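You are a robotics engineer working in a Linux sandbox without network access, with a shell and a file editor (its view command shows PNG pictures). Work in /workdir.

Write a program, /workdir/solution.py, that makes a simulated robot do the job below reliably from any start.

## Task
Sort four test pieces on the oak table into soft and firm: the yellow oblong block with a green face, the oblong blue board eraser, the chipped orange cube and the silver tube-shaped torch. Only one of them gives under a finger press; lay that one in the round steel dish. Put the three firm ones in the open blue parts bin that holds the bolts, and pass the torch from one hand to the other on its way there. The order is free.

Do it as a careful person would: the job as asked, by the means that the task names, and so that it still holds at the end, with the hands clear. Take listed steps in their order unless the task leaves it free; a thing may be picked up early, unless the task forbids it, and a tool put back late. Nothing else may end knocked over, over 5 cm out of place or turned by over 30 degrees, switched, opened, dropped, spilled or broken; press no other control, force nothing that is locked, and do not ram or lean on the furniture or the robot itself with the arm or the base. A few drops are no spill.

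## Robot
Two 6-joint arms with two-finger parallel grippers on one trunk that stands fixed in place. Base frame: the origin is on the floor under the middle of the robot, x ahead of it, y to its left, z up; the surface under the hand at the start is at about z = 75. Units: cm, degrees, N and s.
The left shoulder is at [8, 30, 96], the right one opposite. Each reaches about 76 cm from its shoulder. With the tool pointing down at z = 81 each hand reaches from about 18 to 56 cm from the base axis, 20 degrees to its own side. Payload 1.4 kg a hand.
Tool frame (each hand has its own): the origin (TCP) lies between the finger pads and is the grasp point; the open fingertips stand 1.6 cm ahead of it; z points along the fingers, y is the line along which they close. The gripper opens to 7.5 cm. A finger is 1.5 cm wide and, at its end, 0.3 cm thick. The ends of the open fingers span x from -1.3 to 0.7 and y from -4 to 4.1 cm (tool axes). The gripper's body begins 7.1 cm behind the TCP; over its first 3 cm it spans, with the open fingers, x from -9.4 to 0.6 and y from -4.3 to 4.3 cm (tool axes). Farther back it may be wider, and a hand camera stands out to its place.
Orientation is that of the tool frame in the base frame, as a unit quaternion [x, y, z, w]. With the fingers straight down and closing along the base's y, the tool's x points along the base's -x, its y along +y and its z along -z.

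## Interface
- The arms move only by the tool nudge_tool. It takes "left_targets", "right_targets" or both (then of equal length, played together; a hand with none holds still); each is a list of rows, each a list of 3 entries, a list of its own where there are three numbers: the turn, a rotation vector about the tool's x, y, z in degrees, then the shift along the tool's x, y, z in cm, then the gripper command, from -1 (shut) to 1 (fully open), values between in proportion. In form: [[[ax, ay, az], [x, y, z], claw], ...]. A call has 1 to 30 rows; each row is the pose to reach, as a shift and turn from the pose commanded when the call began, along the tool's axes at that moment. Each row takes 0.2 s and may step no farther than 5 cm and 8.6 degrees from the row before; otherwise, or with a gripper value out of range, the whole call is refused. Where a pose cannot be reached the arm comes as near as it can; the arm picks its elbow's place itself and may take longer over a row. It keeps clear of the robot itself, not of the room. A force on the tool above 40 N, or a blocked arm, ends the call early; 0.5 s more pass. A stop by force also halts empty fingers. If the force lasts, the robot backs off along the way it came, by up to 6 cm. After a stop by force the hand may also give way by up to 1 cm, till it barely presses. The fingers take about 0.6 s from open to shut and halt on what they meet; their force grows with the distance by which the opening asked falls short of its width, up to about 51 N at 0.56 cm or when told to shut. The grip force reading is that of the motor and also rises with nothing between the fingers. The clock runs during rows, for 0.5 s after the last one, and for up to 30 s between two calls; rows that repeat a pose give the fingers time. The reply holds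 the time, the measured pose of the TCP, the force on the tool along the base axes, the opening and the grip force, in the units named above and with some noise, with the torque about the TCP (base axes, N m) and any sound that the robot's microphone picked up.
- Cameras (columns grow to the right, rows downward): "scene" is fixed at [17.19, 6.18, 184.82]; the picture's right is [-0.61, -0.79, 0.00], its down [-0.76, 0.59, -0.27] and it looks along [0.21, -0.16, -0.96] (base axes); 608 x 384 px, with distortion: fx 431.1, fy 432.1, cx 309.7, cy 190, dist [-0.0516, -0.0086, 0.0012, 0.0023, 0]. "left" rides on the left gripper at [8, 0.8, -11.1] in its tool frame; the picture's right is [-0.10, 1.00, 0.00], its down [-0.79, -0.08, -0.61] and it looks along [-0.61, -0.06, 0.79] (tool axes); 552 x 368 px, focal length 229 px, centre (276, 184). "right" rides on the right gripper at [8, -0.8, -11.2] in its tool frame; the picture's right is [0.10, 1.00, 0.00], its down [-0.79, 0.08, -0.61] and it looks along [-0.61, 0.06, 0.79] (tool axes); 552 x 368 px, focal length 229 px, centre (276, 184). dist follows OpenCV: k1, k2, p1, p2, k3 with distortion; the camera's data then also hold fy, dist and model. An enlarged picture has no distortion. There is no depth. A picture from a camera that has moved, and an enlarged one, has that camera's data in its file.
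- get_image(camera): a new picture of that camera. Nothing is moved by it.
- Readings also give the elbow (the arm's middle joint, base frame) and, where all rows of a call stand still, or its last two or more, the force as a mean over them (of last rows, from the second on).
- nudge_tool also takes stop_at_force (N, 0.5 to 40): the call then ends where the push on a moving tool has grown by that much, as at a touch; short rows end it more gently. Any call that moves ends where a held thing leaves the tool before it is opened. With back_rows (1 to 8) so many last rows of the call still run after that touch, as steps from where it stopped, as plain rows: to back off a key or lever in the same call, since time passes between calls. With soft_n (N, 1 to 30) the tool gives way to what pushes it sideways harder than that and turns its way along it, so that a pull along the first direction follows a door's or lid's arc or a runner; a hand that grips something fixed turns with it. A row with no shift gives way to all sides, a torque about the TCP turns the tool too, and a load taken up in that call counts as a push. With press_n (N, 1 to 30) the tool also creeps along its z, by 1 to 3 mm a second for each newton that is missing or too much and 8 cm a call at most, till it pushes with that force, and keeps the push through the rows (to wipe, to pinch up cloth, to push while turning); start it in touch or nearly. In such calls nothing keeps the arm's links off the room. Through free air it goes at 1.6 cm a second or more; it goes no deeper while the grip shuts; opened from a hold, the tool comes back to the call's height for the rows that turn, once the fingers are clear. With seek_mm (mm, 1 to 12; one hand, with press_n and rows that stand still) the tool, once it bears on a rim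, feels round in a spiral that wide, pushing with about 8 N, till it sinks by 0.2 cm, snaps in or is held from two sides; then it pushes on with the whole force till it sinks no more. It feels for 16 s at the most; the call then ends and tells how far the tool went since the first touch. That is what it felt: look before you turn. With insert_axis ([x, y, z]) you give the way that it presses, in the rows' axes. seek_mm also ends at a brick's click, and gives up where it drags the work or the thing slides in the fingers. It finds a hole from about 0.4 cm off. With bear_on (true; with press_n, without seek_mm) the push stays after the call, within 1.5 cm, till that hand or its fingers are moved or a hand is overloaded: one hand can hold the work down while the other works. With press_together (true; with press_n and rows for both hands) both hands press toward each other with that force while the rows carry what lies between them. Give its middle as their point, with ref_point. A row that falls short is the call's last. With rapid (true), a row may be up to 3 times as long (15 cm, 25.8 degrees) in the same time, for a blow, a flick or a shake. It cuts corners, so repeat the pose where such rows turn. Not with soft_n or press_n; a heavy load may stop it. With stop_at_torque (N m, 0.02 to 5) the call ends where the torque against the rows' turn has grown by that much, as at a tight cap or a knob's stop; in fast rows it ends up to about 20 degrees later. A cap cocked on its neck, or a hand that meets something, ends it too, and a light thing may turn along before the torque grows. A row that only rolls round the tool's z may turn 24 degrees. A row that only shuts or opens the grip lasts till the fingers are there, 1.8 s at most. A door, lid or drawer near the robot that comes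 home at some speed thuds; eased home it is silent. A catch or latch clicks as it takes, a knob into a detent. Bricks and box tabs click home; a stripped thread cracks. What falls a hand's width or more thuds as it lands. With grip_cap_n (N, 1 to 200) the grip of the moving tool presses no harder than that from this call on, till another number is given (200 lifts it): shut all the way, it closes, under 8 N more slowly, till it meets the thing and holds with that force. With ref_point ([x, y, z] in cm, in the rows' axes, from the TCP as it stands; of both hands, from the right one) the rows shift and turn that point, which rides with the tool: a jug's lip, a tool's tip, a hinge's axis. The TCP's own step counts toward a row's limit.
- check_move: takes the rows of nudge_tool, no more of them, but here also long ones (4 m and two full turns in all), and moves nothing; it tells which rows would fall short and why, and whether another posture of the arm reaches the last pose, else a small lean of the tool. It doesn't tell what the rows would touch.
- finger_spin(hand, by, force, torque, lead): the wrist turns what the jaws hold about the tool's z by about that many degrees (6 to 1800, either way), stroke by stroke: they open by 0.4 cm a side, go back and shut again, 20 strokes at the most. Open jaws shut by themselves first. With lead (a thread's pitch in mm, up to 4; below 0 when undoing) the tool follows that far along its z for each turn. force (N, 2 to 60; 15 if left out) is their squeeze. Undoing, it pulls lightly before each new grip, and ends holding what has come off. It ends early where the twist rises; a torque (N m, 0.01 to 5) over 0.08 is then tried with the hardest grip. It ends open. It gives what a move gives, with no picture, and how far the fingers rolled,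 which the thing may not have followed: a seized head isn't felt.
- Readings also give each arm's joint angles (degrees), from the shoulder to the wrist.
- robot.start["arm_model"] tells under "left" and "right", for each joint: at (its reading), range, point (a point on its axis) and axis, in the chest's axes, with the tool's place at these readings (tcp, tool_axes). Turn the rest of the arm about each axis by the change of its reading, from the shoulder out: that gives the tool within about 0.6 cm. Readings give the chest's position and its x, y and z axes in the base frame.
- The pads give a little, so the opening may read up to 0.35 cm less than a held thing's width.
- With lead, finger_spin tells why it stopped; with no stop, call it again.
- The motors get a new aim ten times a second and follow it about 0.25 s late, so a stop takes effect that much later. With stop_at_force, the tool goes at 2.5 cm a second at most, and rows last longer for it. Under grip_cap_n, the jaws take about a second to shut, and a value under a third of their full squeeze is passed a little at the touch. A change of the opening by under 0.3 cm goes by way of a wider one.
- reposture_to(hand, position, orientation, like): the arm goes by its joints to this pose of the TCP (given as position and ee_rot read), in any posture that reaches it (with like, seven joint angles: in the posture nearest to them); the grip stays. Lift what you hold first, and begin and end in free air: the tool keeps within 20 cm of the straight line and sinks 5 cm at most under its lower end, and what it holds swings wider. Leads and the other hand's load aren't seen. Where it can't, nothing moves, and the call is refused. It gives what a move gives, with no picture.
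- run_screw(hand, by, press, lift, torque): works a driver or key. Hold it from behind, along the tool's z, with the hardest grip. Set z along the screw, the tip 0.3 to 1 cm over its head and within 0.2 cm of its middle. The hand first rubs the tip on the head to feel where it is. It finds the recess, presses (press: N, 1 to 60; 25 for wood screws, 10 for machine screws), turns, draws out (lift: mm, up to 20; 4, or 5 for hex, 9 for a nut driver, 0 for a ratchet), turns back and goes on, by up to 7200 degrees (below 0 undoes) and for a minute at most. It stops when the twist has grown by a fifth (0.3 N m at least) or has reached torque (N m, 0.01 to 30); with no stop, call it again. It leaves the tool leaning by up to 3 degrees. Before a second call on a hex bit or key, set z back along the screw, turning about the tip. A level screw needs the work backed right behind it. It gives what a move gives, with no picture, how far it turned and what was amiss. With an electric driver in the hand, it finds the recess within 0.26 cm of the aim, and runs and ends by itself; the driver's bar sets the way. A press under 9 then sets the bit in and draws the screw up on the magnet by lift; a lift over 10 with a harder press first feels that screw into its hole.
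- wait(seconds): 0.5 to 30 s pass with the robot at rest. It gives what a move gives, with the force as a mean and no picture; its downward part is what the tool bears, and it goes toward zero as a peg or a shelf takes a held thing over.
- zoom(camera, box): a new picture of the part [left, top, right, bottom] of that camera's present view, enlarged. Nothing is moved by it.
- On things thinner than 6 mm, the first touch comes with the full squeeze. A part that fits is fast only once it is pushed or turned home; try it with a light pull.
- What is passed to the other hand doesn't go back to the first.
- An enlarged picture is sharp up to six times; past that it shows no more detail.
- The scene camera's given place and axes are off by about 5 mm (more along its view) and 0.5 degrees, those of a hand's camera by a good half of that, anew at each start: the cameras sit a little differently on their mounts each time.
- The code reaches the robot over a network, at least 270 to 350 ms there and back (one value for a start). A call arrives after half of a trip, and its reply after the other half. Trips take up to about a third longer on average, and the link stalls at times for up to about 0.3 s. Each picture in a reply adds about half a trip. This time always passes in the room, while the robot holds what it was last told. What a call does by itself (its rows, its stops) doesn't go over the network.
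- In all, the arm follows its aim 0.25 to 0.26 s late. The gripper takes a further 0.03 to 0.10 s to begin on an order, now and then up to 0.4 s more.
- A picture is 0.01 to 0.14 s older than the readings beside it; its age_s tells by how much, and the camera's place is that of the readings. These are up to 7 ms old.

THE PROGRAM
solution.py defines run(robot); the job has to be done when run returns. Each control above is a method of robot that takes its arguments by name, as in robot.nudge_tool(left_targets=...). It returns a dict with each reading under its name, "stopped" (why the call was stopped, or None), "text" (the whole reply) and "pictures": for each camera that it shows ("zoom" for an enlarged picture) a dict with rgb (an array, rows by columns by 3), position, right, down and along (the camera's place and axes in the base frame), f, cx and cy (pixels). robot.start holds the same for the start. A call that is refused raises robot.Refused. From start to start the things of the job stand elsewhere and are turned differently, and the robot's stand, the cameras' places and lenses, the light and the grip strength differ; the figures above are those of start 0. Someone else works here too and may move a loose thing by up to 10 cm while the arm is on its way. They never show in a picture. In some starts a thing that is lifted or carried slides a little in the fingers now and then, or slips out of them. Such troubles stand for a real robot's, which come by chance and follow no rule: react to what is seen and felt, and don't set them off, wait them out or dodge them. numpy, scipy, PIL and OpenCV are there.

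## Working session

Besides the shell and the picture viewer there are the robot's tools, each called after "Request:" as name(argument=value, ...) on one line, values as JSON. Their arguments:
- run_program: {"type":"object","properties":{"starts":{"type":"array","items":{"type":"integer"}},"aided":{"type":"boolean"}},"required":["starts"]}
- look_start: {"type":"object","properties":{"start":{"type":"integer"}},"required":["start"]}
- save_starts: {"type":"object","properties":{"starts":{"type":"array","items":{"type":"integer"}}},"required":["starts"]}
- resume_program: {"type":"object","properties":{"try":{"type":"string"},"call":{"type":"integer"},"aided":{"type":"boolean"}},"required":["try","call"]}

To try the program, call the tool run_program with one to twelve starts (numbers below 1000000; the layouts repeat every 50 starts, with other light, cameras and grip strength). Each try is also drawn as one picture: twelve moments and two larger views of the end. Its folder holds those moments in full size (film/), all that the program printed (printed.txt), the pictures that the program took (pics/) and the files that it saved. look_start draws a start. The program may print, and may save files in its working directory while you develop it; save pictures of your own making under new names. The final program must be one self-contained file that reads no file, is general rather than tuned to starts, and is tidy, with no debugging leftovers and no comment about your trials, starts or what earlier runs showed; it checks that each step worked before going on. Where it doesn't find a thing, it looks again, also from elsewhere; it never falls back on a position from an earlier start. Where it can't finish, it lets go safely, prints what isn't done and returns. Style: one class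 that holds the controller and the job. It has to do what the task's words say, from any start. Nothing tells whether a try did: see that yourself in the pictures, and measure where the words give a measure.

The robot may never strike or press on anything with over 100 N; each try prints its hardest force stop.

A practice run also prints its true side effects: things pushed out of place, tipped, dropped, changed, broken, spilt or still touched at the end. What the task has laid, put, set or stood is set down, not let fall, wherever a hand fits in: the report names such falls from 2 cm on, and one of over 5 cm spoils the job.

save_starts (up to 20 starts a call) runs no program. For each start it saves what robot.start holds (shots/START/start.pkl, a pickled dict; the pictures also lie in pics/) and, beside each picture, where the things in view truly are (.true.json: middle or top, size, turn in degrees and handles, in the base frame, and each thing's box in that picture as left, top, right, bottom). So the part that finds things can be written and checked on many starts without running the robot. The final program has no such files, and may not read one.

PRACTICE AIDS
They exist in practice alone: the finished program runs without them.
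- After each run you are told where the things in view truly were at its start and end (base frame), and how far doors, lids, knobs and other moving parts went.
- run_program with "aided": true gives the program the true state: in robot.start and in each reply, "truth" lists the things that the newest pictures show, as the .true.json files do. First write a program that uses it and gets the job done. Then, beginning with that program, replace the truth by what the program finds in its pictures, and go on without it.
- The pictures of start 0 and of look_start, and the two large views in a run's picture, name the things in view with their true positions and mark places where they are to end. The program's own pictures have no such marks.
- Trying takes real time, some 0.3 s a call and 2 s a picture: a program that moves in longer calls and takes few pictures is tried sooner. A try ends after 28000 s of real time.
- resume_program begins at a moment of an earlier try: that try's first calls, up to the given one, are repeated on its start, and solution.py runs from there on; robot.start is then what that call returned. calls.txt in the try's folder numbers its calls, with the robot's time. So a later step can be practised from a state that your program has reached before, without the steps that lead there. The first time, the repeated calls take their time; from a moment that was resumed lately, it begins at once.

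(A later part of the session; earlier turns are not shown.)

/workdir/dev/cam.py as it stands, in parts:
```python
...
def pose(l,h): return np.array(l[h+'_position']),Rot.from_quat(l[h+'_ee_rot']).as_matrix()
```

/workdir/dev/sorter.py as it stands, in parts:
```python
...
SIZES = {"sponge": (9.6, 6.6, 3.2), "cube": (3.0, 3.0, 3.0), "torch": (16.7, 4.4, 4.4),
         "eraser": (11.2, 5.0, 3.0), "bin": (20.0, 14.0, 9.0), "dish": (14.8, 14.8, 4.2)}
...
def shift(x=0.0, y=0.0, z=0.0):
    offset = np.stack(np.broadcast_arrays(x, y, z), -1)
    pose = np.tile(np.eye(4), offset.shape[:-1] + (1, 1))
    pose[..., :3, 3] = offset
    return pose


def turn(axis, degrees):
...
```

```bash
cd /workdir; sed -n 830,1240p dev/sorter.py
```

```text
            if cost < best.cost:
                best = Record(cost=cost, arm=arm, grip=grip)
        return best

    def gap_between(self, balls, pose, others):
        """The least gap between two sets of balls, the second of them at a pose."""
        gaps = cdist(balls[:, :3], transform(pose, others[:, :3]))
        return (gaps - balls[:, 3:] - others[:, 3]).min()

    def plan_meeting(self, giver, piece, grip, next_grip):
        """Where the hands can meet on the torch: (cost, giver's pose, taker's pose in its frame)."""
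        taker, best = self.other(giver), (np.inf, None, None)
        if abs(grip[0, 3] - next_grip[0, 3]) < 3.6:
            return best
        shut, wide = self.hand_balls(self.grip_width(piece)), self.hand_balls(FULL_OPENING)
        x, y, z, yaw, roll = combinations((32, 36, 40, 44), (-6, 0, 6), (10, 13, 17),
                                          range(0, 360, 15), range(-105, 106, 15))
        torch = shift(x, y, TABLE + z) @ turn("z", yaw) @ turn("x", roll)
        costs = (z / 5 + np.abs(y) / 12 + self.strain(giver, torch @ grip)
                 + np.abs(x - self.things["bin"].pose[0, 3] + 18) / 4)
        torch, costs = torch[np.isfinite(costs)], costs[np.isfinite(costs)]
        for apart in range(135, 226, 15):
            hold = turn("x", apart) @ next_grip
            relative = np.linalg.inv(grip) @ hold
            gap = min(min(self.gap_between(shut, relative @ shift(z=-back), wide if back else shut),
                          self.gap_between(wide, shift(z=back) @ relative, shut)) for back in (0, 0.1, 2))
            totals = costs + 3 * shortfall(gap, 2.2, 1.2) + self.strain(taker, torch @ hold)
            totals += self.strain(taker, torch @ hold @ shift(z=-5))
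            totals += self.strain(giver, torch @ grip @ shift(z=-5))
            for index in np.argsort(totals)[:150]:
                if totals[index] >= best[0]:
                    break
                hands = torch[index] @ np.array([grip, hold])[:, None] @ shift(z=np.array([0, -7]))
                if (self.clearance(hands, wide, piece.name).min() > 2.5
                        and self.clearance(torch[index], self.piece_balls(piece), piece.name) > 3):
                    best = totals[index], torch[index] @ grip, hold
        return best

    def taker_grips(self, taker, piece):
        """The grips with which a hand can lay the torch in the bin, cheapest first."""
        spots = self.spots(piece, self.things["bin"])
        options = [(cost + self.lay_pose(taker, piece, grip, spots)[0], grip)
                   for grip, cost in zip(*self.grips(piece))]
        return sorted((option for option in options if np.isfinite(option[0])), key=lambda option: option[0])

    def plan_relay(self, piece):
        """The hand and the grip that take the torch so that the other hand can bin it."""
        best = Record(cost=np.inf)
        for giver in self.arms:
            takes = [(cost + self.take_pose(giver, piece, grip)[0], grip)
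                     for grip, cost in zip(*self.grips(piece))]
            if not any(np.isfinite(cost) for cost, _ in takes):
                continue
            pairs = [(first + second, grip, next_grip)
                     for second, next_grip in self.taker_grips(self.other(giver), piece)
                     for first, grip in takes if abs(grip[0, 3] - next_grip[0, 3]) >= 4]
            for cost, grip, next_grip in sorted(pairs, key=lambda pair: pair[0])[:30]:
                if cost + 3.5 >= best.cost:
                    break
                cost += self.plan_meeting(giver, piece, grip, next_grip)[0]
                if cost < best.cost:
                    best = Record(cost=cost, arm=giver, grip=grip)
        return best

    def plan_hand_over(self, giver):
        """The best meeting for the torch as it is held: (giver's pose, taker's pose in its frame)."""
        best, meeting = np.inf, None
        for cost, next_grip in self.taker_grips(self.other(giver), giver.piece):
            if cost + 3 < best:
                extra, *poses = self.plan_meeting(giver, giver.piece, giver.grip, next_grip)
                if cost + extra < best:
                    best, meeting = cost + extra, poses
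        if meeting is None:
            raise RuntimeError("the hands cannot meet with this grip on the torch")
        return meeting

    def load_balls(self, arm):
        """The outline of a hand together with what it holds, in the tool's frame."""
        balls = self.hand_balls(max(self.width(arm), arm.opening))
        if arm.piece is None:
            return balls
        load = self.piece_balls(arm.piece)
        load[:, :3] = transform(np.linalg.inv(arm.grip), load[:, :3])
        return np.vstack([balls, load])

    def plan_route(self, arm, goal):
        """A path that rises no higher than it must, goes across and comes down on the goal."""
        start, other = self.aimed_pose(arm), self.other(arm)
        ends = self.joint_angles(arm, displaced(np.array([start, goal]), -arm.error))[0]
        across = displaced(self.chain(arm, np.linspace(*ends, 40))[-1], arm.error)
        across[:, 2, 3] = np.linspace(start[2, 3], goal[2, 3], 40)
        balls, other_balls = self.load_balls(arm), self.load_balls(other)
        best, best_room = None, -np.inf
        for rise, aside in zip(*combinations(range(0, 21, 2), (0, 8))):
            cruise = shift(y=aside * arm.side * np.sin(np.linspace(0, np.pi, 40))) @ across
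            cruise[:, 2, 3] = np.maximum(cruise[:, 2, 3], cruise[:, 2, 3].min() + rise)
            path = np.vstack([line(start, cruise[0], 6), cruise, line(cruise[-1], goal, 6)])
            path = displaced(self.within_reach(arm, displaced(path, -arm.error)), arm.error)
            gaps = np.minimum(self.clearance(path, balls, arm.piece and arm.piece.name),
                              [self.gap_between(other_balls, pose, balls)
                               for pose in np.linalg.inv(self.true_pose(other)) @ path])
            gone, to_go = separation(path, path[0]), separation(path, path[-1])
            room = (gaps - np.minimum(3, np.minimum(gaps[0] + gone / 4, gaps[-1] + to_go / 4))).min()
            if room > best_room + 0.1:
                best, best_room = path, room
            if room > -0.3:
                break
        return best

    # ---------------------------------------------------------------- moving

    def command(self, arm, poses, openings=None, **options):
        """One call that takes a hand through commanded poses."""
        steps = np.linalg.inv(arm.aim) @ poses
        openings = np.broadcast_to(arm.opening if openings is None else openings, len(steps))
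        rows = [[Rotation.from_matrix(step[:3, :3]).as_rotvec(degrees=True).tolist(),
                 step[:3, 3].tolist(), float(np.clip(2 * opening / FULL_OPENING - 1, -1, 1))]
                for step, opening in zip(steps, openings)]
        self.readings = self.robot.nudge_tool(**{arm.name + "_targets": rows}, **options)
        trouble = self.readings["stopped"] or next((key for key in self.readings if "out of reach" in key), None)
        arm.aim = self.read_pose(arm.name) if trouble else poses[-1]
        arm.halted |= bool(trouble)
        self.check_loads()
        if trouble:
            raise RuntimeError(f"the {arm.name} hand was stopped: {trouble}")

    def check_loads(self):
        for arm in self.arms:
            if arm.piece and self.width(arm) < 1.0:
                name, arm.piece = arm.piece.name, None
                del self.things[name]
                raise RuntimeError(f"the {name} has slipped out of the {arm.name} hand")

    def regain_aim(self, arm):
        """Commands a known pose after a stop, which leaves the aim somewhere on the way."""
        pose = shift(z=1.5) @ self.read_pose(arm.name)
        arm.halted, arm.lag = False, np.zeros(6)
        self.readings = self.robot.reposture_to(
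            hand=arm.name, position=pose[:3, 3].tolist(), like=list(self.readings[arm.name + "_joint angles"]),
            orientation=Rotation.from_matrix(pose[:3, :3]).as_quat().tolist())
        arm.aim = pose

    def follow(self, arm, path, pace):
        """Follows a path on the map at `pace` cm a row, easing in and out."""
        path = self.within_reach(arm, displaced(displaced(path, -arm.error), arm.lag))
        path = np.vstack([arm.aim[None], path])
        steps = difference(path[1:], path[:-1])
        lengths = 1e-6 + np.maximum(np.linalg.norm(steps[:, :3], axis=1) / pace,
                                    np.linalg.norm(steps[:, 3:], axis=1) / min(8, 2.5 * pace))
        marks = np.append(0, np.cumsum(lengths))
        calls = int(np.ceil(marks[-1] / 21))
        count = int(np.ceil(marks[-1] / calls)) + 2
        speeds = np.minimum(3, np.minimum(np.arange(count) + 1, count - np.arange(count)))
        for call in range(calls):
            along = (call + np.cumsum(speeds) / speeds.sum()) * marks[-1] / calls
            place = np.interp(along, marks, np.arange(len(marks)))
            index = np.minimum(place.astype(int), len(steps) - 1)
            self.command(arm, displaced(path[index], steps[index] * (place - index)[:, None]))

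    def glide(self, arm, goal, pace=1.2):
        self.follow(arm, line(self.aimed_pose(arm), goal), pace)

    def travel(self, arm, goal):
        self.follow(arm, self.plan_route(arm, goal), 2.8 if arm.piece else 4.0)

    def learn_lag(self, arm, gain):
        trail = difference(self.aimed_pose(arm), self.true_pose(arm))
        arm.lag = np.clip(arm.lag + gain * trail, (-1.8, -1.8, -1.1, -5, -5, -5), (1.8, 1.8, 3.5, 5, 5, 5))

    def settle(self, arm, goal, tolerance):
        """Works off the sag and the friction that keep a hand from its goal; returns the miss."""
        goal = displaced(self.within_reach(arm, displaced(goal, -arm.error)), arm.error)
        for _ in range(4):
            miss = difference(goal, self.true_pose(arm))
            sideways = abs(miss[:3] @ goal[:3, 1])
            if max(np.linalg.norm(miss[:3]), 2 * sideways, np.linalg.norm(miss[3:]) / 5) < tolerance:
                break
            self.learn_lag(arm, 0.8)
            self.glide(arm, goal)
        return separation(goal, self.true_pose(arm))

    def lower(self, arm, goal):
        """Goes down toward a goal, and past it, until something bears the hand."""
        for height in (5.5, 3.2, 1.6, 0.6, -0.3, -1.1, -1.9, -2.7, -3.5, -4.3):
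            before = self.read_pose(arm.name)[2, 3]
            self.glide(arm, shift(z=height) @ goal, 1.0 if height > 1 else 0.4)
            now = self.read_pose(arm.name)[2, 3]
            if height < 5 and now - arm.aim[2, 3] > 1.2 and before - now < 0.3:
                break
            self.learn_lag(arm, 0.6 * np.array([1, 1, height > 1, 1, 1, 1]))

    def withdraw(self, arm):
        """Takes a hand away from the work: out along its fingers' plane, then up."""
        pose = self.true_pose(arm)
        if not arm.piece:
            arm.lag = np.zeros(6)
        if abs(pose[2, 1]) > 0.75 and not arm.piece:
            self.glide(arm, pose @ shift(z=-7))
        elif pose[2, 3] < TABLE + 10:
            out = shift(*3 * ((0, 0, 1) - pose[2, 1] * pose[:3, 1])) @ pose
            self.follow(arm, np.array([out, shift(z=TABLE + 14 - out[2, 3]) @ out]), 1.2)

    def open_to(self, arm, opening, rows=3):
        openings = np.linspace(self.width(arm), opening, rows + 1)[1:]
        arm.opening, arm.piece = opening, None
        self.command(arm, np.array([arm.aim] * rows), openings)

    def squeeze(self, arm, force, rows=1):
        arm.opening = 0.0
        self.command(arm, np.array([arm.aim] * rows), grip_cap_n=force)
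        return self.width(arm)

    def park(self, arm):
        if np.linalg.norm(difference(self.aimed_pose(arm), arm.rest)[:3]) > 4:
            self.travel(arm, arm.rest)

    # ---------------------------------------------------------------- handling

    def confirm(self, arm, piece):
        """Looks from a hand at a lying piece; returns the small move to where it is seen."""
        view = self.hand_view(arm)
        seen = self.fit_lying(piece, [view], stiffness=1.5)
        if separation(seen.pose, piece.pose) > 2 or self.likeness(seen, view) < 0.35:
            raise RuntimeError(f"the {piece.name} is not where it was")
        return self.relocate(piece, seen.pose)

    def pick(self, arm, piece, grip):
        """Takes a piece from where it lies and presses it to tell whether it is soft."""
        _, goal, arm.opening = self.take_pose(arm, piece, grip)
        self.travel(arm, shift(z=7) @ goal)
        goal = self.confirm(arm, piece) @ goal
        self.glide(arm, shift(z=3.8) @ goal)
        self.settle(arm, shift(z=3.8) @ goal, 0.5)
        goal = self.confirm(arm, piece) @ goal
        self.settle(arm, shift(z=3.8) @ goal, 0.35)
        self.glide(arm, goal, 0.8)
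        if self.settle(arm, goal, 0.4) > 1.0:
            raise RuntimeError(f"the fingers did not get round the {piece.name}")
        light = self.squeeze(arm, LIGHT_PRESS)
        hard = self.squeeze(arm, HARD_PRESS, 5)
        if not -1.6 < light - self.grip_width(piece) < 1.6 or hard < 1.5:
            raise RuntimeError(f"the fingers did not close well on the {piece.name}")
        soft = self.soft[piece.name] = min(light, self.grip_width(piece)) - hard > SOFT_GIVE
        self.squeeze(arm, LIGHT_PRESS if soft else FULL_PRESS)
        arm.piece, arm.grip = piece, self.squared(grip, np.linalg.inv(goal) @ self.true_pose(arm))
        piece.home = None
        self.glide(arm, shift(z=4.5) @ goal)
        self.settle(arm, shift(z=4.5) @ goal, 1.0)

    @staticmethod
    def squared(grip, miss):
        """A grip that was missed by a little, after the jaws have squared the piece up."""
        return grip @ shift(miss[0, 3], 0, miss[2, 3]) @ turn("y", difference(miss, np.eye(4))[4])

    def check_hold(self, arm):
        """Looks how the piece sits in the fingers: (how far it has slid, the views of it)."""
        piece, views = arm.piece, [self.hand_view(arm)]
        tool, held = self.true_pose(arm), np.linalg.inv(arm.grip)
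        piece.pose = tool @ held
        views += self.close_ups(piece)
        piece.pose = self.fit(piece, views, lambda x, z, pitch: tool @ shift(x, 0, z) @ turn("y", 10 * pitch) @ held,
                              (3, 3, 7), 0.2 + 0.1 * piece.size[0]).pose
        arm.grip = np.linalg.inv(piece.pose) @ tool
        return separation(piece.pose, tool @ held), views

    def check_home(self, home, piece, views):
        """Looks past a held piece at its container; returns the move to where that is seen."""
        for view in views:
            view.valid &= grown(self.silhouette(piece, view), 0.4 * self.pixels_per_cm(view, piece)) == 0
        if max(self.shares(home, view, "oak")[0] for view in views) > 0.2:
            return self.relocate(home, self.fit_lying(home, views, (11, 11, 0), 0.5).pose)
        return self.relocate(home, self.fit_lying(home, views[:1], (1, 1, 0), 4.0).pose)

    def hand_over(self, giver):
        """Passes the torch to the other hand, which it returns."""
        taker, piece = self.other(giver), giver.piece
        for _ in range(3):
            offer, hold = self.plan_hand_over(giver)
            self.travel(giver, offer)
            self.settle(giver, offer, 0.6)
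            if self.check_hold(giver)[0] < 0.8:
                break
        taker.opening = FULL_OPENING
        self.travel(taker, piece.pose @ hold @ shift(z=-7))
        self.hand_view(taker)
        self.settle(taker, piece.pose @ hold @ shift(z=-7), 0.5)
        if self.check_hold(giver)[0] > 1.0:
            raise RuntimeError("the torch has slid while the other hand came near")
        goal = piece.pose @ hold
        self.glide(taker, goal)
        if self.settle(taker, goal, 0.3) > 1.0 or self.squeeze(taker, HARD_PRESS) < 2.5:
            raise RuntimeError("the other hand did not get round the torch")
        if not 2.6 < self.squeeze(taker, FULL_PRESS) < 4.7:
            raise RuntimeError("the other hand did not get hold of the torch")
        upright = turn("x", np.degrees(np.arctan2(-hold[1, 2], -hold[2, 2]))) @ hold
        taker.piece, taker.grip = piece, self.squared(upright, np.linalg.inv(goal) @ self.true_pose(taker))
        self.torch_taker = taker
        self.open_to(giver, FULL_OPENING, 5)
        giver.lag = np.zeros(6)
        self.glide(giver, piece.pose @ giver.grip @ shift(z=-7))
        self.park(giver)
        taker.lag[2] = TORCH_SAG
        self.check_hold(taker)
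        return taker

    def lay(self, arm, home):
        """Sets the held piece down in its home, or on the table, and lets go of it."""
        piece = arm.piece
        for _ in range(3):
            _, goal = self.lay_pose(arm, piece, arm.grip, self.spots(piece, home))
            if goal is None:
                raise RuntimeError(f"no room to lay the {piece.name} down with this grip")
            self.travel(arm, shift(z=9) @ goal)
            slide, views = self.check_hold(arm)
            seen = self.check_home(home, piece, views) @ goal if home else goal
            change, goal = separation(seen, goal), seen
            if slide < 0.7 and change < 1.5:
                break
        self.settle(arm, shift(z=9) @ goal, 0.6)
        self.lower(arm, goal)
        if self.true_pose(arm)[2, 3] - goal[2, 3] > 1.5 + 0.5 * self.setbacks[piece.name]:
            self.setbacks[piece.name] += 1
            raise RuntimeError(f"the {piece.name} met something on its way down")
        self.open_to(arm, self.release_opening(piece), 5)
        del self.things[piece.name]
        self.withdraw(arm)

    # ---------------------------------------------------------------- the job

    def home_name(self, name):
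        """Where a piece belongs; until it has been pressed, a sponge is taken to be soft."""
        return "dish" if self.soft.get(name, name == "sponge") else "bin"

    def unsorted(self):
        return [name for name in PIECES if name not in self.things
                or self.things[name].home != self.home_name(name) or name == "torch" and not self.torch_taker]

    def plan_for(self, piece, direct):
        """How to take a piece to its home, or else to a better place on the table."""
        if piece.name == "torch" and direct and not self.torch_taker:
            return self.plan_relay(piece)
        arms = [self.torch_taker] if piece.name == "torch" and self.torch_taker else self.arms
        return self.plan_carry(piece, self.things[self.home_name(piece.name)] if direct else None, arms)

    def fetch(self):
        """Picks up the first piece that can be taken: (the hand, whether it can go home from there)."""
        names = [name for name in self.unsorted() if name in self.things and self.home_name(name) in self.things]
        for self.leeway, direct in ((0, True), (0.4, True), (0, False), (0.7, True), (0.7, False)):
            for name in names:
                for view in self.close_ups(self.things[name]):
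                    self.things[name] = self.fit_lying(self.things[name], [view])
                plan = self.plan_for(self.things[name], direct)
                if np.isfinite(plan.cost):
                    self.pick(plan.arm, self.things[name], plan.grip)
                    return plan.arm, direct
        return None, False

    def deliver(self, arm, direct):
        """Takes the held piece home; a piece that hangs by the fingertips goes back on the table."""
        piece = arm.piece
        self.check_hold(arm)
        if not direct or self.distance(piece, self.true_pose(arm)[:3, 3]) > 0.4:
            return self.lay(arm, None)
        if piece.name == "torch" and arm is not self.torch_taker:
            arm = self.hand_over(arm)
        return self.lay(arm, self.things[self.home_name(piece.name)])

    def recover(self):
        """Gets the hands clear after a step that did not work out."""
        self.readings = self.robot.wait(seconds=2)
        self.check_loads()
        for arm in sorted(self.arms, key=lambda arm: arm.piece is not None):
            if not arm.piece and arm.opening < 1:
                self.open_to(arm, np.clip(self.width(arm) + 1, 4.5, FULL_OPENING))
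            if arm.halted:
                self.regain_aim(arm)
            self.withdraw(arm)
        for arm in self.arms:
            if not arm.piece:
                self.park(arm)

    def run(self):
        failures = 0
        for attempt in range(ATTEMPTS):
            try:
                if failures:
                    self.recover()
                arm, direct = next((arm for arm in self.arms if arm.piece), None), failures < 3
                if arm is None:
                    self.survey()
                    failures = 0
                    arm, direct = self.fetch() if attempt < ATTEMPTS - 6 else (None, False)
                if arm is None:
                    break
                self.deliver(arm, direct)
                failures = 0
            except (RuntimeError, self.robot.Refused) as trouble:
                print(f"Trying again: {trouble}.")
                failures += 1
        left = self.unsorted()
        print("Not sorted: " + ", ".join(left) + "." if left else "All four pieces are sorted.")


def run(robot):
    Sorter(robot).run()
```

```bash
cd /workdir; cat dev/t_plan.py dev/fake.py dev/wrap.py dev/ed.py dev/rl.py dev/L
```

```text
import sys,os,time;sys.path.insert(0,'dev')
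from sorter import *;from truth import *
np.set_printoptions(precision=1,suppress=True,linewidth=170)
NM={'sponge':'sponge','eraser':'board eraser','cube':'chipped orange cube','torch':'torch'}
def layout(s):
    L={}
    for t in json.load(open(f'shots/{s}/pics/000_scene.true.json'))['things']:
        if t['name']=='parts dish':L['dish']=(*t['top'][:2],0)
        if t['name']=='blue parts bin' and 'top' in t:L['bin']=(*t['top'][:2],0)
    T=truth(s)
    for n in NM:
        t=T[NM[n]];y=t.get('yaw')
        if y is None:
            k=np.array(t['corners']);e=max([k[1]-k[0],k[2]-k[1]],key=lambda v:np.hypot(*v[:2]));y=np.degrees(np.arctan2(e[1],e[0]))
        L[n]=(*t['centre'][:2],y)
    return L
D=pickle.load(open('shots/0/start.pkl','rb'))
def world(L):
    S=Sorter(Record(start=D))
    S.things={n:Record(name=n,size=SIZES[n],pose=shift(x,y,75+SIZES[n][2]/2)@turn('z',a)) for n,(x,y,a) in L.items()}
    S.clutter=np.zeros((680,1040),np.float32);S.top=np.ones((680,1040),np.uint8);S.top[:int((L['bin'][0]-30-10)*8)]=0
    S.bolts=np.zeros((180,120),np.uint8)
    for x in(-4.6,-1.4,1.8,5):
        i=int((x+9)*10);S.bolts[i-7:i+7,30:90]=1;S.bolts[i-11:i+11,81:90]=1
    return S
def gd(g):return f"s{g[0,3]:.1f} lean{np.degrees(np.arcsin(g[0,2]*-np.sign(g[0,0]))):.0f}{'f' if g[0,0]>0 else ''}"
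def pd(T,home):
    l=np.linalg.inv(home.pose)@T;return f"{np.r_[l[:2,3],T[2,3]]} {Rotation.from_matrix(l[:3,:3]).as_euler('ZYX',degrees=True).round(0)}"
def test(L,tag,verbose=True):
    S=world(L);out=[]
    for n in PIECES:
        t0=time.time();p=S.things[n];home=S.things['dish' if n=='sponge' else 'bin']
        pl=S.plan_relay(p) if n=='torch' else S.plan_carry(p,home,S.arms)
        out.append(pl.cost)
        if not np.isfinite(pl.cost):print(tag,n,'NO PLAN',np.array(L[n]),L['bin'],np.array(L['dish']));continue
        arm,g=pl.arm,pl.grip;o=f'{tag} {n} {pl.cost:.1f} {arm.name} {gd(g)} take {S.take_pose(arm,p,g)[0]:.1f}'
        if n=='torch':
            tk=S.other(arm);ms=[(c+m[0],m,g2) for c,g2 in S.taker_grips(tk,p)[:14] for m in [S.plan_meeting(arm,p,g,g2)]];_,m,g2=min(ms,key=lambda m:m[0])
            if m[1] is None: print(o,'no meeting in top');continue
            o+=f" meet {m[0]:.1f} {m[1][:3,3]} z{m[1][:3,2]} -> {gd(g2)}";arm,g=tk,g2
        c,goal=S.lay_pose(arm,p,g,S.spots(p,home));T=goal@np.linalg.inv(g)
        if verbose:print(o,f'lay {c:.1f}',pd(T,home),f'gap {S.clearance(goal,S.hand_balls(S.release_opening(p)),n):.1f} t{time.time()-t0:.0f}')
        S.things[n]=Record(name=n,size=p.size,pose=T)
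    return out
if __name__=='__main__':
    for s in sys.argv[1:]:test(layout(s),s)
# kinematic stand-in for the robot, to catch coding errors
import sys;sys.path.insert(0,'/workdir/dev')
import pickle,os,numpy as np,cv2
from scipy.spatial.transform import Rotation as Rot
class Fake:
    Refused=ValueError
    def __init__(s,n):
        s.start=pickle.load(open(f'/workdir/shots/{n}/start.pkl','rb'));s.o={k:v for k,v in s.start.items() if k not in('pictures','arm_model')};s.w=iter([6,4.5,3,3,3,3,3,3,3,3,5,5,5])
    def nudge_tool(s,**k):
        for h in('left','right'):
            if h+'_targets' in k:
                rows=k[h+'_targets'];assert len(rows)<=30
                a=[[0,0,0],[0,0,0]]
                for r in rows:
                    assert np.linalg.norm(np.subtract(r[1],a[1]))<=5 and (Rot.from_rotvec(r[0],degrees=True)*Rot.from_rotvec(a[0],degrees=True).inv()).magnitude()<0.15;a=r
                R=Rot.from_quat(s.o[h+'_ee_rot']);s.o[h+'_position']=s.o[h+'_position']+R.apply(a[1]);s.o[h+'_ee_rot']=(R*Rot.from_rotvec(a[0],degrees=True)).as_quat()
                if 'grip_cap_n' in k:s.o[h+'_gripper_width']=next(s.w)
                elif a[2]>-1:s.o[h+'_gripper_width']=(a[2]+1)*3.75
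                s.o['time_s']+=len(rows)*.2+.9
        return dict(s.o)
    def zoom(s,camera,box):return dict(stopped=None,pictures={'zoom':s.start['pictures']['scene']})
    def get_image(s,camera):
        c=dict(s.start['pictures'][camera]);R=Rot.from_quat(s.o[camera+'_ee_rot'])*Rot.from_quat(s.start[camera+'_ee_rot']).inv()
        c['position']=s.o[camera+'_position']+R.apply(c['position']-s.start[camera+'_position'])
        for k in('right','down','along'):c[k]=R.apply(c[k])
        return dict(stopped=None,pictures={camera:c})
if __name__=='__main__':
    import wrap;os.makedirs('/tmp/f',exist_ok=True);os.chdir('/tmp/f');wrap.main(Fake(sys.argv[1]))
import sys,copy,pickle,time,traceback,importlib,functools
sys.path.insert(0,'/workdir/dev')
import numpy as np
def main(robot,patch=None):
    import sorter;importlib.reload(sorter)
    from sorter import Rotation,difference
    np.set_printoptions(precision=2,suppress=True,linewidth=200)
    F=open('log.txt','w');calls=[];marks=[];depth=[0];state={'t':0,'truth':{}}
    def out(*a):print(f"{len(calls):3d} {state['t']:6.1f} "+'  '*depth[0],*a,file=F,flush=True)
    def say(*a):out('PRINT',*a);print(*a)
    sorter.print=say
    class Spy:
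        start=robot.start;Refused=robot.Refused
        def __getattr__(s,n):
            def f(**k):
                o=getattr(robot,n)(**k);calls.append((n,k,o));state['t']=o.get('time_s',state['t'])
                for t in o.get('truth') or []:
                    if 'centre' in t and 'practice' not in t['name']:state['truth'][t['name'].split()[-1]]=t
                S=state.get('S')
                if S and n=='nudge_tool':
                    for a in S.arms:
                        t=[t for t in o.get('truth') or [] if a.piece and 'centre' in t and 'practice' not in t['name'] and t['name'].endswith(a.piece.name)]
                        if t:
                            P=sorter.displaced(sorter.frame(Rotation.from_quat(o[a.name+'_ee_rot']).as_matrix(),o[a.name+'_position']),a.error)
                            q=(np.array(t[0]['centre'])+state.get('off',0)-P[:3,3])@P[:3,:3]
                            if state.get(a.name) is None or np.linalg.norm(q-state[a.name])>0.7:out('INHAND',a.name[0],q,np.linalg.inv(a.grip)[:3,3],o[a.name+'_gripper_width']);state[a.name]=q
                        elif not a.piece:state[a.name]=None
                if o['stopped']:out('STOPPED',o['stopped'])
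                extra=[(a,b) for a,b in o.items() if not(a.startswith(('left_','right_','chest')) or 'joints allow' in a or a in('stopped','text','time_s','truth','pictures','taken'))]
                if extra and n=='nudge_tool':out('EXTRA',extra)
                return o
            return f
    def tr(n):
        t=state['truth'].get(n);return (t['centre'],t.get('yaw'),t.get('tilt')) if t else ''
    C=sorter.Sorter
    def short(a):
        if isinstance(a,np.ndarray) and a.shape==(4,4):return str(a[:3,3])
        return getattr(a,'name',None) or (str(a) if isinstance(a,(int,float,str)) else '.')
    def wrapm(n):
        g=getattr(C,n)
        def f(S,*a,**k):
            state['S']=S
            big=n in('pick','lay','hand_over','survey','recover')
            if big:out(n,*map(short,a));depth[0]+=1
            c0=len(calls)
            try:r=g(S,*a,**k)
            finally:depth[0]-=big
            if n=='sort_piece':pass
            elif n in('settle','glide','travel','lower'):
                if not(n=='glide' and sys._getframe(1).f_code.co_namein('settle',)):
                    out(n,a[0].name[0],a[1][:3,3],'miss',difference(S.true_pose(a[0]),a[1]).round(1),'lag',a[0].lag[:3].round(1),'n',len(calls)-c0,'Fz',S.readings[a[0].name+'_ft_force'][2],*(tr(a[0].piece.name) if a[0].piece else ''))
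            elif n in('squeeze','open_to'):out(n,a[0].name[0],a[1],S.width(a[0]),S.readings[a[0].name+'_finger_force'],S.true_pose(a[0])[:3,3],*tr(state.get('name')))
            elif n=='hand_view':
                out('look',a[0].name[0],a[0].error,np.array(getattr(r,'support',0)),[len(x) for x in a[0].tips.values()])
                marks.append(dict(call=len(calls),arm=a[0].name,pose=r.pose,tool=S.true_pose(a[0]),valid=np.packbits(r.valid),piece=copy.deepcopy(a[0].piece),grip=a[0].grip,things=copy.deepcopy(S.things),caller=sys._getframe(1).f_code.co_name,name=state.get('name')))
            elif n=='survey':
                if 'off' not in state and state['truth']:state['off']=np.mean([t.pose[:3,3]-tr(t.name)[0] for t in S.things.values() if tr(t.name)],0)*(1,1,0)
                for t in S.things.values():out('  ',t.name,t.pose[:3,3],round(np.degrees(np.arctan2(t.pose[1,0],t.pose[0,0]))),t.size[1],round(S.likeness(t,S.scene),2),t.home or '',*tr(t.name))
            elif n=='fit' and sys._getframe(2).f_code.co_name not in('find','look_for'):
                d=np.linalg.inv(a[0].pose)@r.pose
                out('fit',a[0].name,difference(d,np.eye(4)),[round(float(S.likeness(r,v)),2) for v in a[1]])
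            elif n in('plan_carry','plan_relay'):out(n,a[0].name,round(r.cost,1),*((r.arm.name,r.grip[:3,3],r.grip[:3,2]) if np.isfinite(r.cost) else ''));state['name']=a[0].name
            return r
        setattr(C,n,f)
    for n in('pick','lay','hand_over','sort_piece','survey','settle','glide','travel','squeeze','open_to','hand_view','fit','plan_carry','plan_relay','recover','lower'):
        if hasattr(C,n):wrapm(n)
    t0=time.time()
    try:
        if patch:patch(sorter,out)
        sorter.run(Spy())
    except Exception:out(traceback.format_exc());print('CRASH',traceback.format_exc()[-300:])
    out('real',round(time.time()-t0))
    pickle.dump((robot.start,calls,marks),open('log.pkl','wb'))
import re
P='/workdir/dev/sorter.py'
class Ed:
    def __init__(s):s.t=open(P).read()
    def rep(s,a,b):
        assert s.t.count(a)==1,(s.t.count(a),a)
        s.t=s.t.replace(a,b)
    def span(s,name):
        m=re.search(r'(    @staticmethod\n)?    def %s\(.*?\n(?=\n    (def|@|# ---)|\n\ndef )'%name,s.t,re.S);assert m,name
        return m.span()
    def fn(s,name,new):
        a,b=s.span(name);new=new.strip('\n')
        s.t=s.t[:a]+new+'\n'+s.t[b:] if new else s.t[:a]+s.t[b+1:]
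    def after(s,name,new):
        a,b=s.span(name);s.t=s.t[:b]+'\n'+new.strip('\n')+'\n'+s.t[b:]
    def save(s):
        compile(s.t,P,'exec');open(P,'w').write(s.t)
import sys,pickle
sys.path.insert(0,'/workdir/dev')
import numpy as np,cv2,sorter
from sorter import *
np.set_printoptions(precision=2,suppress=True,linewidth=200)
class Replay:
    def __init__(s,start,calls,i=0):s.start=start;s.calls=calls;s.i=i
    def __getattr__(s,n):
        def f(**k):
            while s.calls[s.i][0]!=n:s.i+=1
            s.i+=1;return s.calls[s.i-1][2]
        return f
def load(run):
    start,calls,marks=pickle.load(open(f'/workdir/runs/{run}/log.pkl','rb'))
    return Sorter(Replay(start,calls)),calls,marks
def u8(v):return np.uint8(np.clip(v.rgb-8,0,255))
def draw(S,view,things,im=None):
    im=u8(view) if im is None else im
    for t in things:
        for p in S.parts(t):
            cv2.polylines(im,[cv2.convexHull(np.int32(S.project(view,transform(t.pose,p))*16))],True,(255,0,255),1,shift=4)
    return im
COL=dict(oak=(90,70,50),dark=(0,0,0),dish=(128,128,128),torch=(255,255,255),sponge=(0,220,0),cube=(255,120,0),eraser=(0,220,255),bin=(0,0,255))
def masks(view):
    im=np.full(view.valid.shape+(3,),(120,0,60),np.uint8)
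    for k,c in COL.items():
        if k in view.colours:im[view.colours[k]]=c
    im[~view.valid]//=3
    return im
def save(n,im):cv2.imwrite(f'/workdir/view/{n}.png',im[...,::-1])
from mont import mont
def handview(S,calls,m):
    n,k,o=calls[m['call']-1]
    if n!='get_image':return None
    v=S.make_view(o['pictures'][m['arm']]);v.pose=m['pose'];v.valid=np.unpackbits(m['valid']).reshape(v.valid.shape)>0
    v.truth={t['name'].split()[-1]:t for t in o.get('truth') or [] if 'centre' in t and 'practice' not in t['name']}
    return v
def mthings(m):
    T=dict(m['things'])
    if m['piece']:T[m['piece'].name]=Record(name=m['piece'].name,size=m['piece'].size,pose=m['tool']@np.linalg.inv(m['grip']))
    return T
def hands(run,name,sel=None,cols=4,sc=0.7,mask=True):
    S,calls,marks=load(run);ims=[]
    for m in marks:
        if sel and m['call'] not in sel:continue
        v=handview(S,calls,m)
        if v is None:continue
        T=[t for t in mthings(m).values() if ((t.pose[:3,3]-v.pose[:3,3])@v.pose[:3,2])>3]
        a=draw(S,v,T);cv2.putText(a,str(m['call']),(5,25),0,0.9,(255,0,0),2);ims.append(a)
        if mask:ims.append(draw(S,v,T,masks(v)))
    save(name,cv2.resize(mont(ims,cols),None,fx=sc,fy=sc,interpolation=cv2.INTER_AREA))
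#!/bin/bash
# L run from to
awk -v a=$2 -v b=${3:-9999} '$1>=a && $1<=b' /workdir/runs/$1/log.txt | sed 's/  */ /g; s/\[ /[/g; s/ \]/]/g; s/None None//' | cut -c1-200
```

```bash
cd /workdir; python - <<'E'
t=open('dev/t_plan.py').read()
t=t.replace("S.things={n:Record(name=n,size=SIZES[n],pose=shift(x,y,75+SIZES[n][2]/2)@turn('z',a)) for n,(x,y,a) in L.items()}",
"S.things={n:Record(name=n,size=SIZES[n],home=None,pose=shift(x,y,75+(1.94 if n=='torch' else SIZES[n][2]/2))@turn('z',a)@turn('y',-3*(n=='torch'))) for n,(x,y,a) in L.items()}")
t=t.replace("        S.things[n]=Record(name=n,size=p.size,pose=T)",
"""        if n=='torch':
            l=np.linalg.inv(home.pose)@T;T=home.pose@shift(l[0,3],4.6,77.24-home.pose[2,3])@turn('z',0 if l[0,0]>0 else 180)@turn('y',-3)
        S.things[n]=Record(name=n,size=p.size,pose=T,home=home.name)""")
open('dev/t_plan.py','w').write(t)
E
(timeout 500 python dev/t_plan.py 0 3 5 > /tmp/p1.txt 2>&1 &  timeout 500 python dev/t_plan.py 8 11 12 > /tmp/p2.txt 2>&1; wait); cat /tmp/p1.txt /tmp/p2.txt
```

```text
0 sponge 0.5 right s0.0 lean10 take 0.0 lay 0.5 [ 0.  0. 78.] [80.  0.  0.] gap 1.6 t0
0 cube 0.2 left s0.0 lean10 take 0.0 lay 0.1 [-7.2 -1.  76.8] [0. 0. 0.] gap 1.1 t0
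0 torch 7.3 left s-3.5 lean10f take 0.0 meet 2.9 [39.1 -1.6 88.1] z[-0.3 -0.8 -0.5] -> s1.0 lean20 lay 3.4 [ 0.   2.7 78.9] [ 0. -7. 24.] gap 1.3 t5
0 eraser 2.0 left s-1.7 lean20 take 0.0 lay 1.5 [ 1.  -1.  78.6] [ 0.  0. -8.] gap 0.8 t1
3 sponge 1.8 right s1.3 lean28 take 0.9 lay 0.5 [ 0.  0. 78.] [30.  0.  0.] gap 1.4 t0
3 cube 2.5 right s0.0 lean0 take 0.0 lay 2.2 [-7.2 -1.  77.1] [  0. -18.   0.] gap 1.0 t1
3 torch 8.4 left s1.0 lean10 take 0.0 meet 7.6 [41.  -5.8 92. ] z[ 0.2 -1.  -0. ] -> s-3.5 lean20 lay 3.0 [ 0.   3.2 78.6] [-0. -4. 24.] gap 0.8 t5
3 eraser 2.0 left s-1.7 lean20 take 0.0 lay 1.5 [ 1.  -1.  78.6] [ 0.  0. -8.] gap 0.8 t1
5 sponge 0.5 right s0.0 lean10 take 0.0 lay 0.5 [ 0.  0. 78.] [30.  0.  0.] gap 1.6 t0
5 cube 2.9 right s0.0 lean42 take 0.4 lay 1.7 [-6.5 -1.5 78.3] [0. 0. 0.] gap 1.4 t0
5 torch 9.6 left s-4.5 lean20f take 0.1 meet 2.5 [43.8  2.4 85.1] z[ 0.7 -0.5 -0.5] -> s1.0 lean40f lay 4.4 [ 0.7  2.7 79.2] [180.   4. -24.] gap 1.1 t6
5 eraser 2.5 left s-1.7 lean28 take 0.0 lay 1.9 [ 1.  -1.  78.6] [ 0.  0. -8.] gap 0.7 t2
8 sponge 0.5 right s0.0 lean10 take 0.0 lay 0.5 [ 0.  0. 78.] [40.  0.  0.] gap 1.6 t0
8 cube 0.2 left s0.0 lean20 take 0.0 lay 0.1 [-7.2 -1.  76.8] [0. 0. 0.] gap 1.0 t0
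8 torch 8.4 left s-3.5 lean30f take 0.2 meet 3.9 [28.9 -1.6 92.1] z[-0.  -1.  -0.2] -> s1.0 lean20 lay 3.0 [ 0.   3.2 78.6] [-0. -4. 24.] gap 0.8 t9
8 eraser 3.5 left s0.0 lean20 take 2.0 lay 1.5 [ 1.  -1.  78.6] [ 0.  0. -8.] gap 0.7 t1
11 sponge 0.5 right s0.0 lean10 take 0.0 lay 0.5 [ 0.  0. 78.] [30.  0.  0.] gap 1.6 t0
11 cube 1.7 left s0.0 lean-10 take 0.0 lay 1.0 [-7.2 -0.5 77. ] [ 0. -9.  0.] gap 1.4 t0
11 torch 7.5 left s-3.5 lean10f take 0.0 meet 3.4 [28.9 -1.6 92.1] z[ 0.3 -0.8 -0.5] -> s1.0 lean20 lay 3.0 [ 0.   3.2 78.6] [-0. -4. 24.] gap 0.8 t5
11 eraser 4.4 left s1.7 lean0 take 0.0 lay 3.7 [-0.4 -1.  80. ] [ -0. -16.  -8.] gap 1.5 t1
12 sponge 0.5 right s0.0 lean20 take 0.0 lay 0.5 [ 0.  0. 78.] [30.  0.  0.] gap 2.0 t0
12 cube 0.3 left s0.0 lean20 take 0.0 lay 0.3 [-7.2 -0.5 76.8] [0. 0. 0.] gap 1.0 t0
12 torch 8.6 left s1.0 lean10 take 0.0 meet 2.8 [44.8  0.6 85.1] z[ 0.6 -0.7 -0.5] -> s-3.5 lean40 lay 3.6 [ 0.   2.7 79.1] [ 0.  4. 16.] gap 0.9 t5
12 eraser 2.9 left s0.0 lean35 take 0.0 lay 2.5 [ 0.3 -1.  78.6] [ 0.  0. -8.] gap 0.6 t2
```

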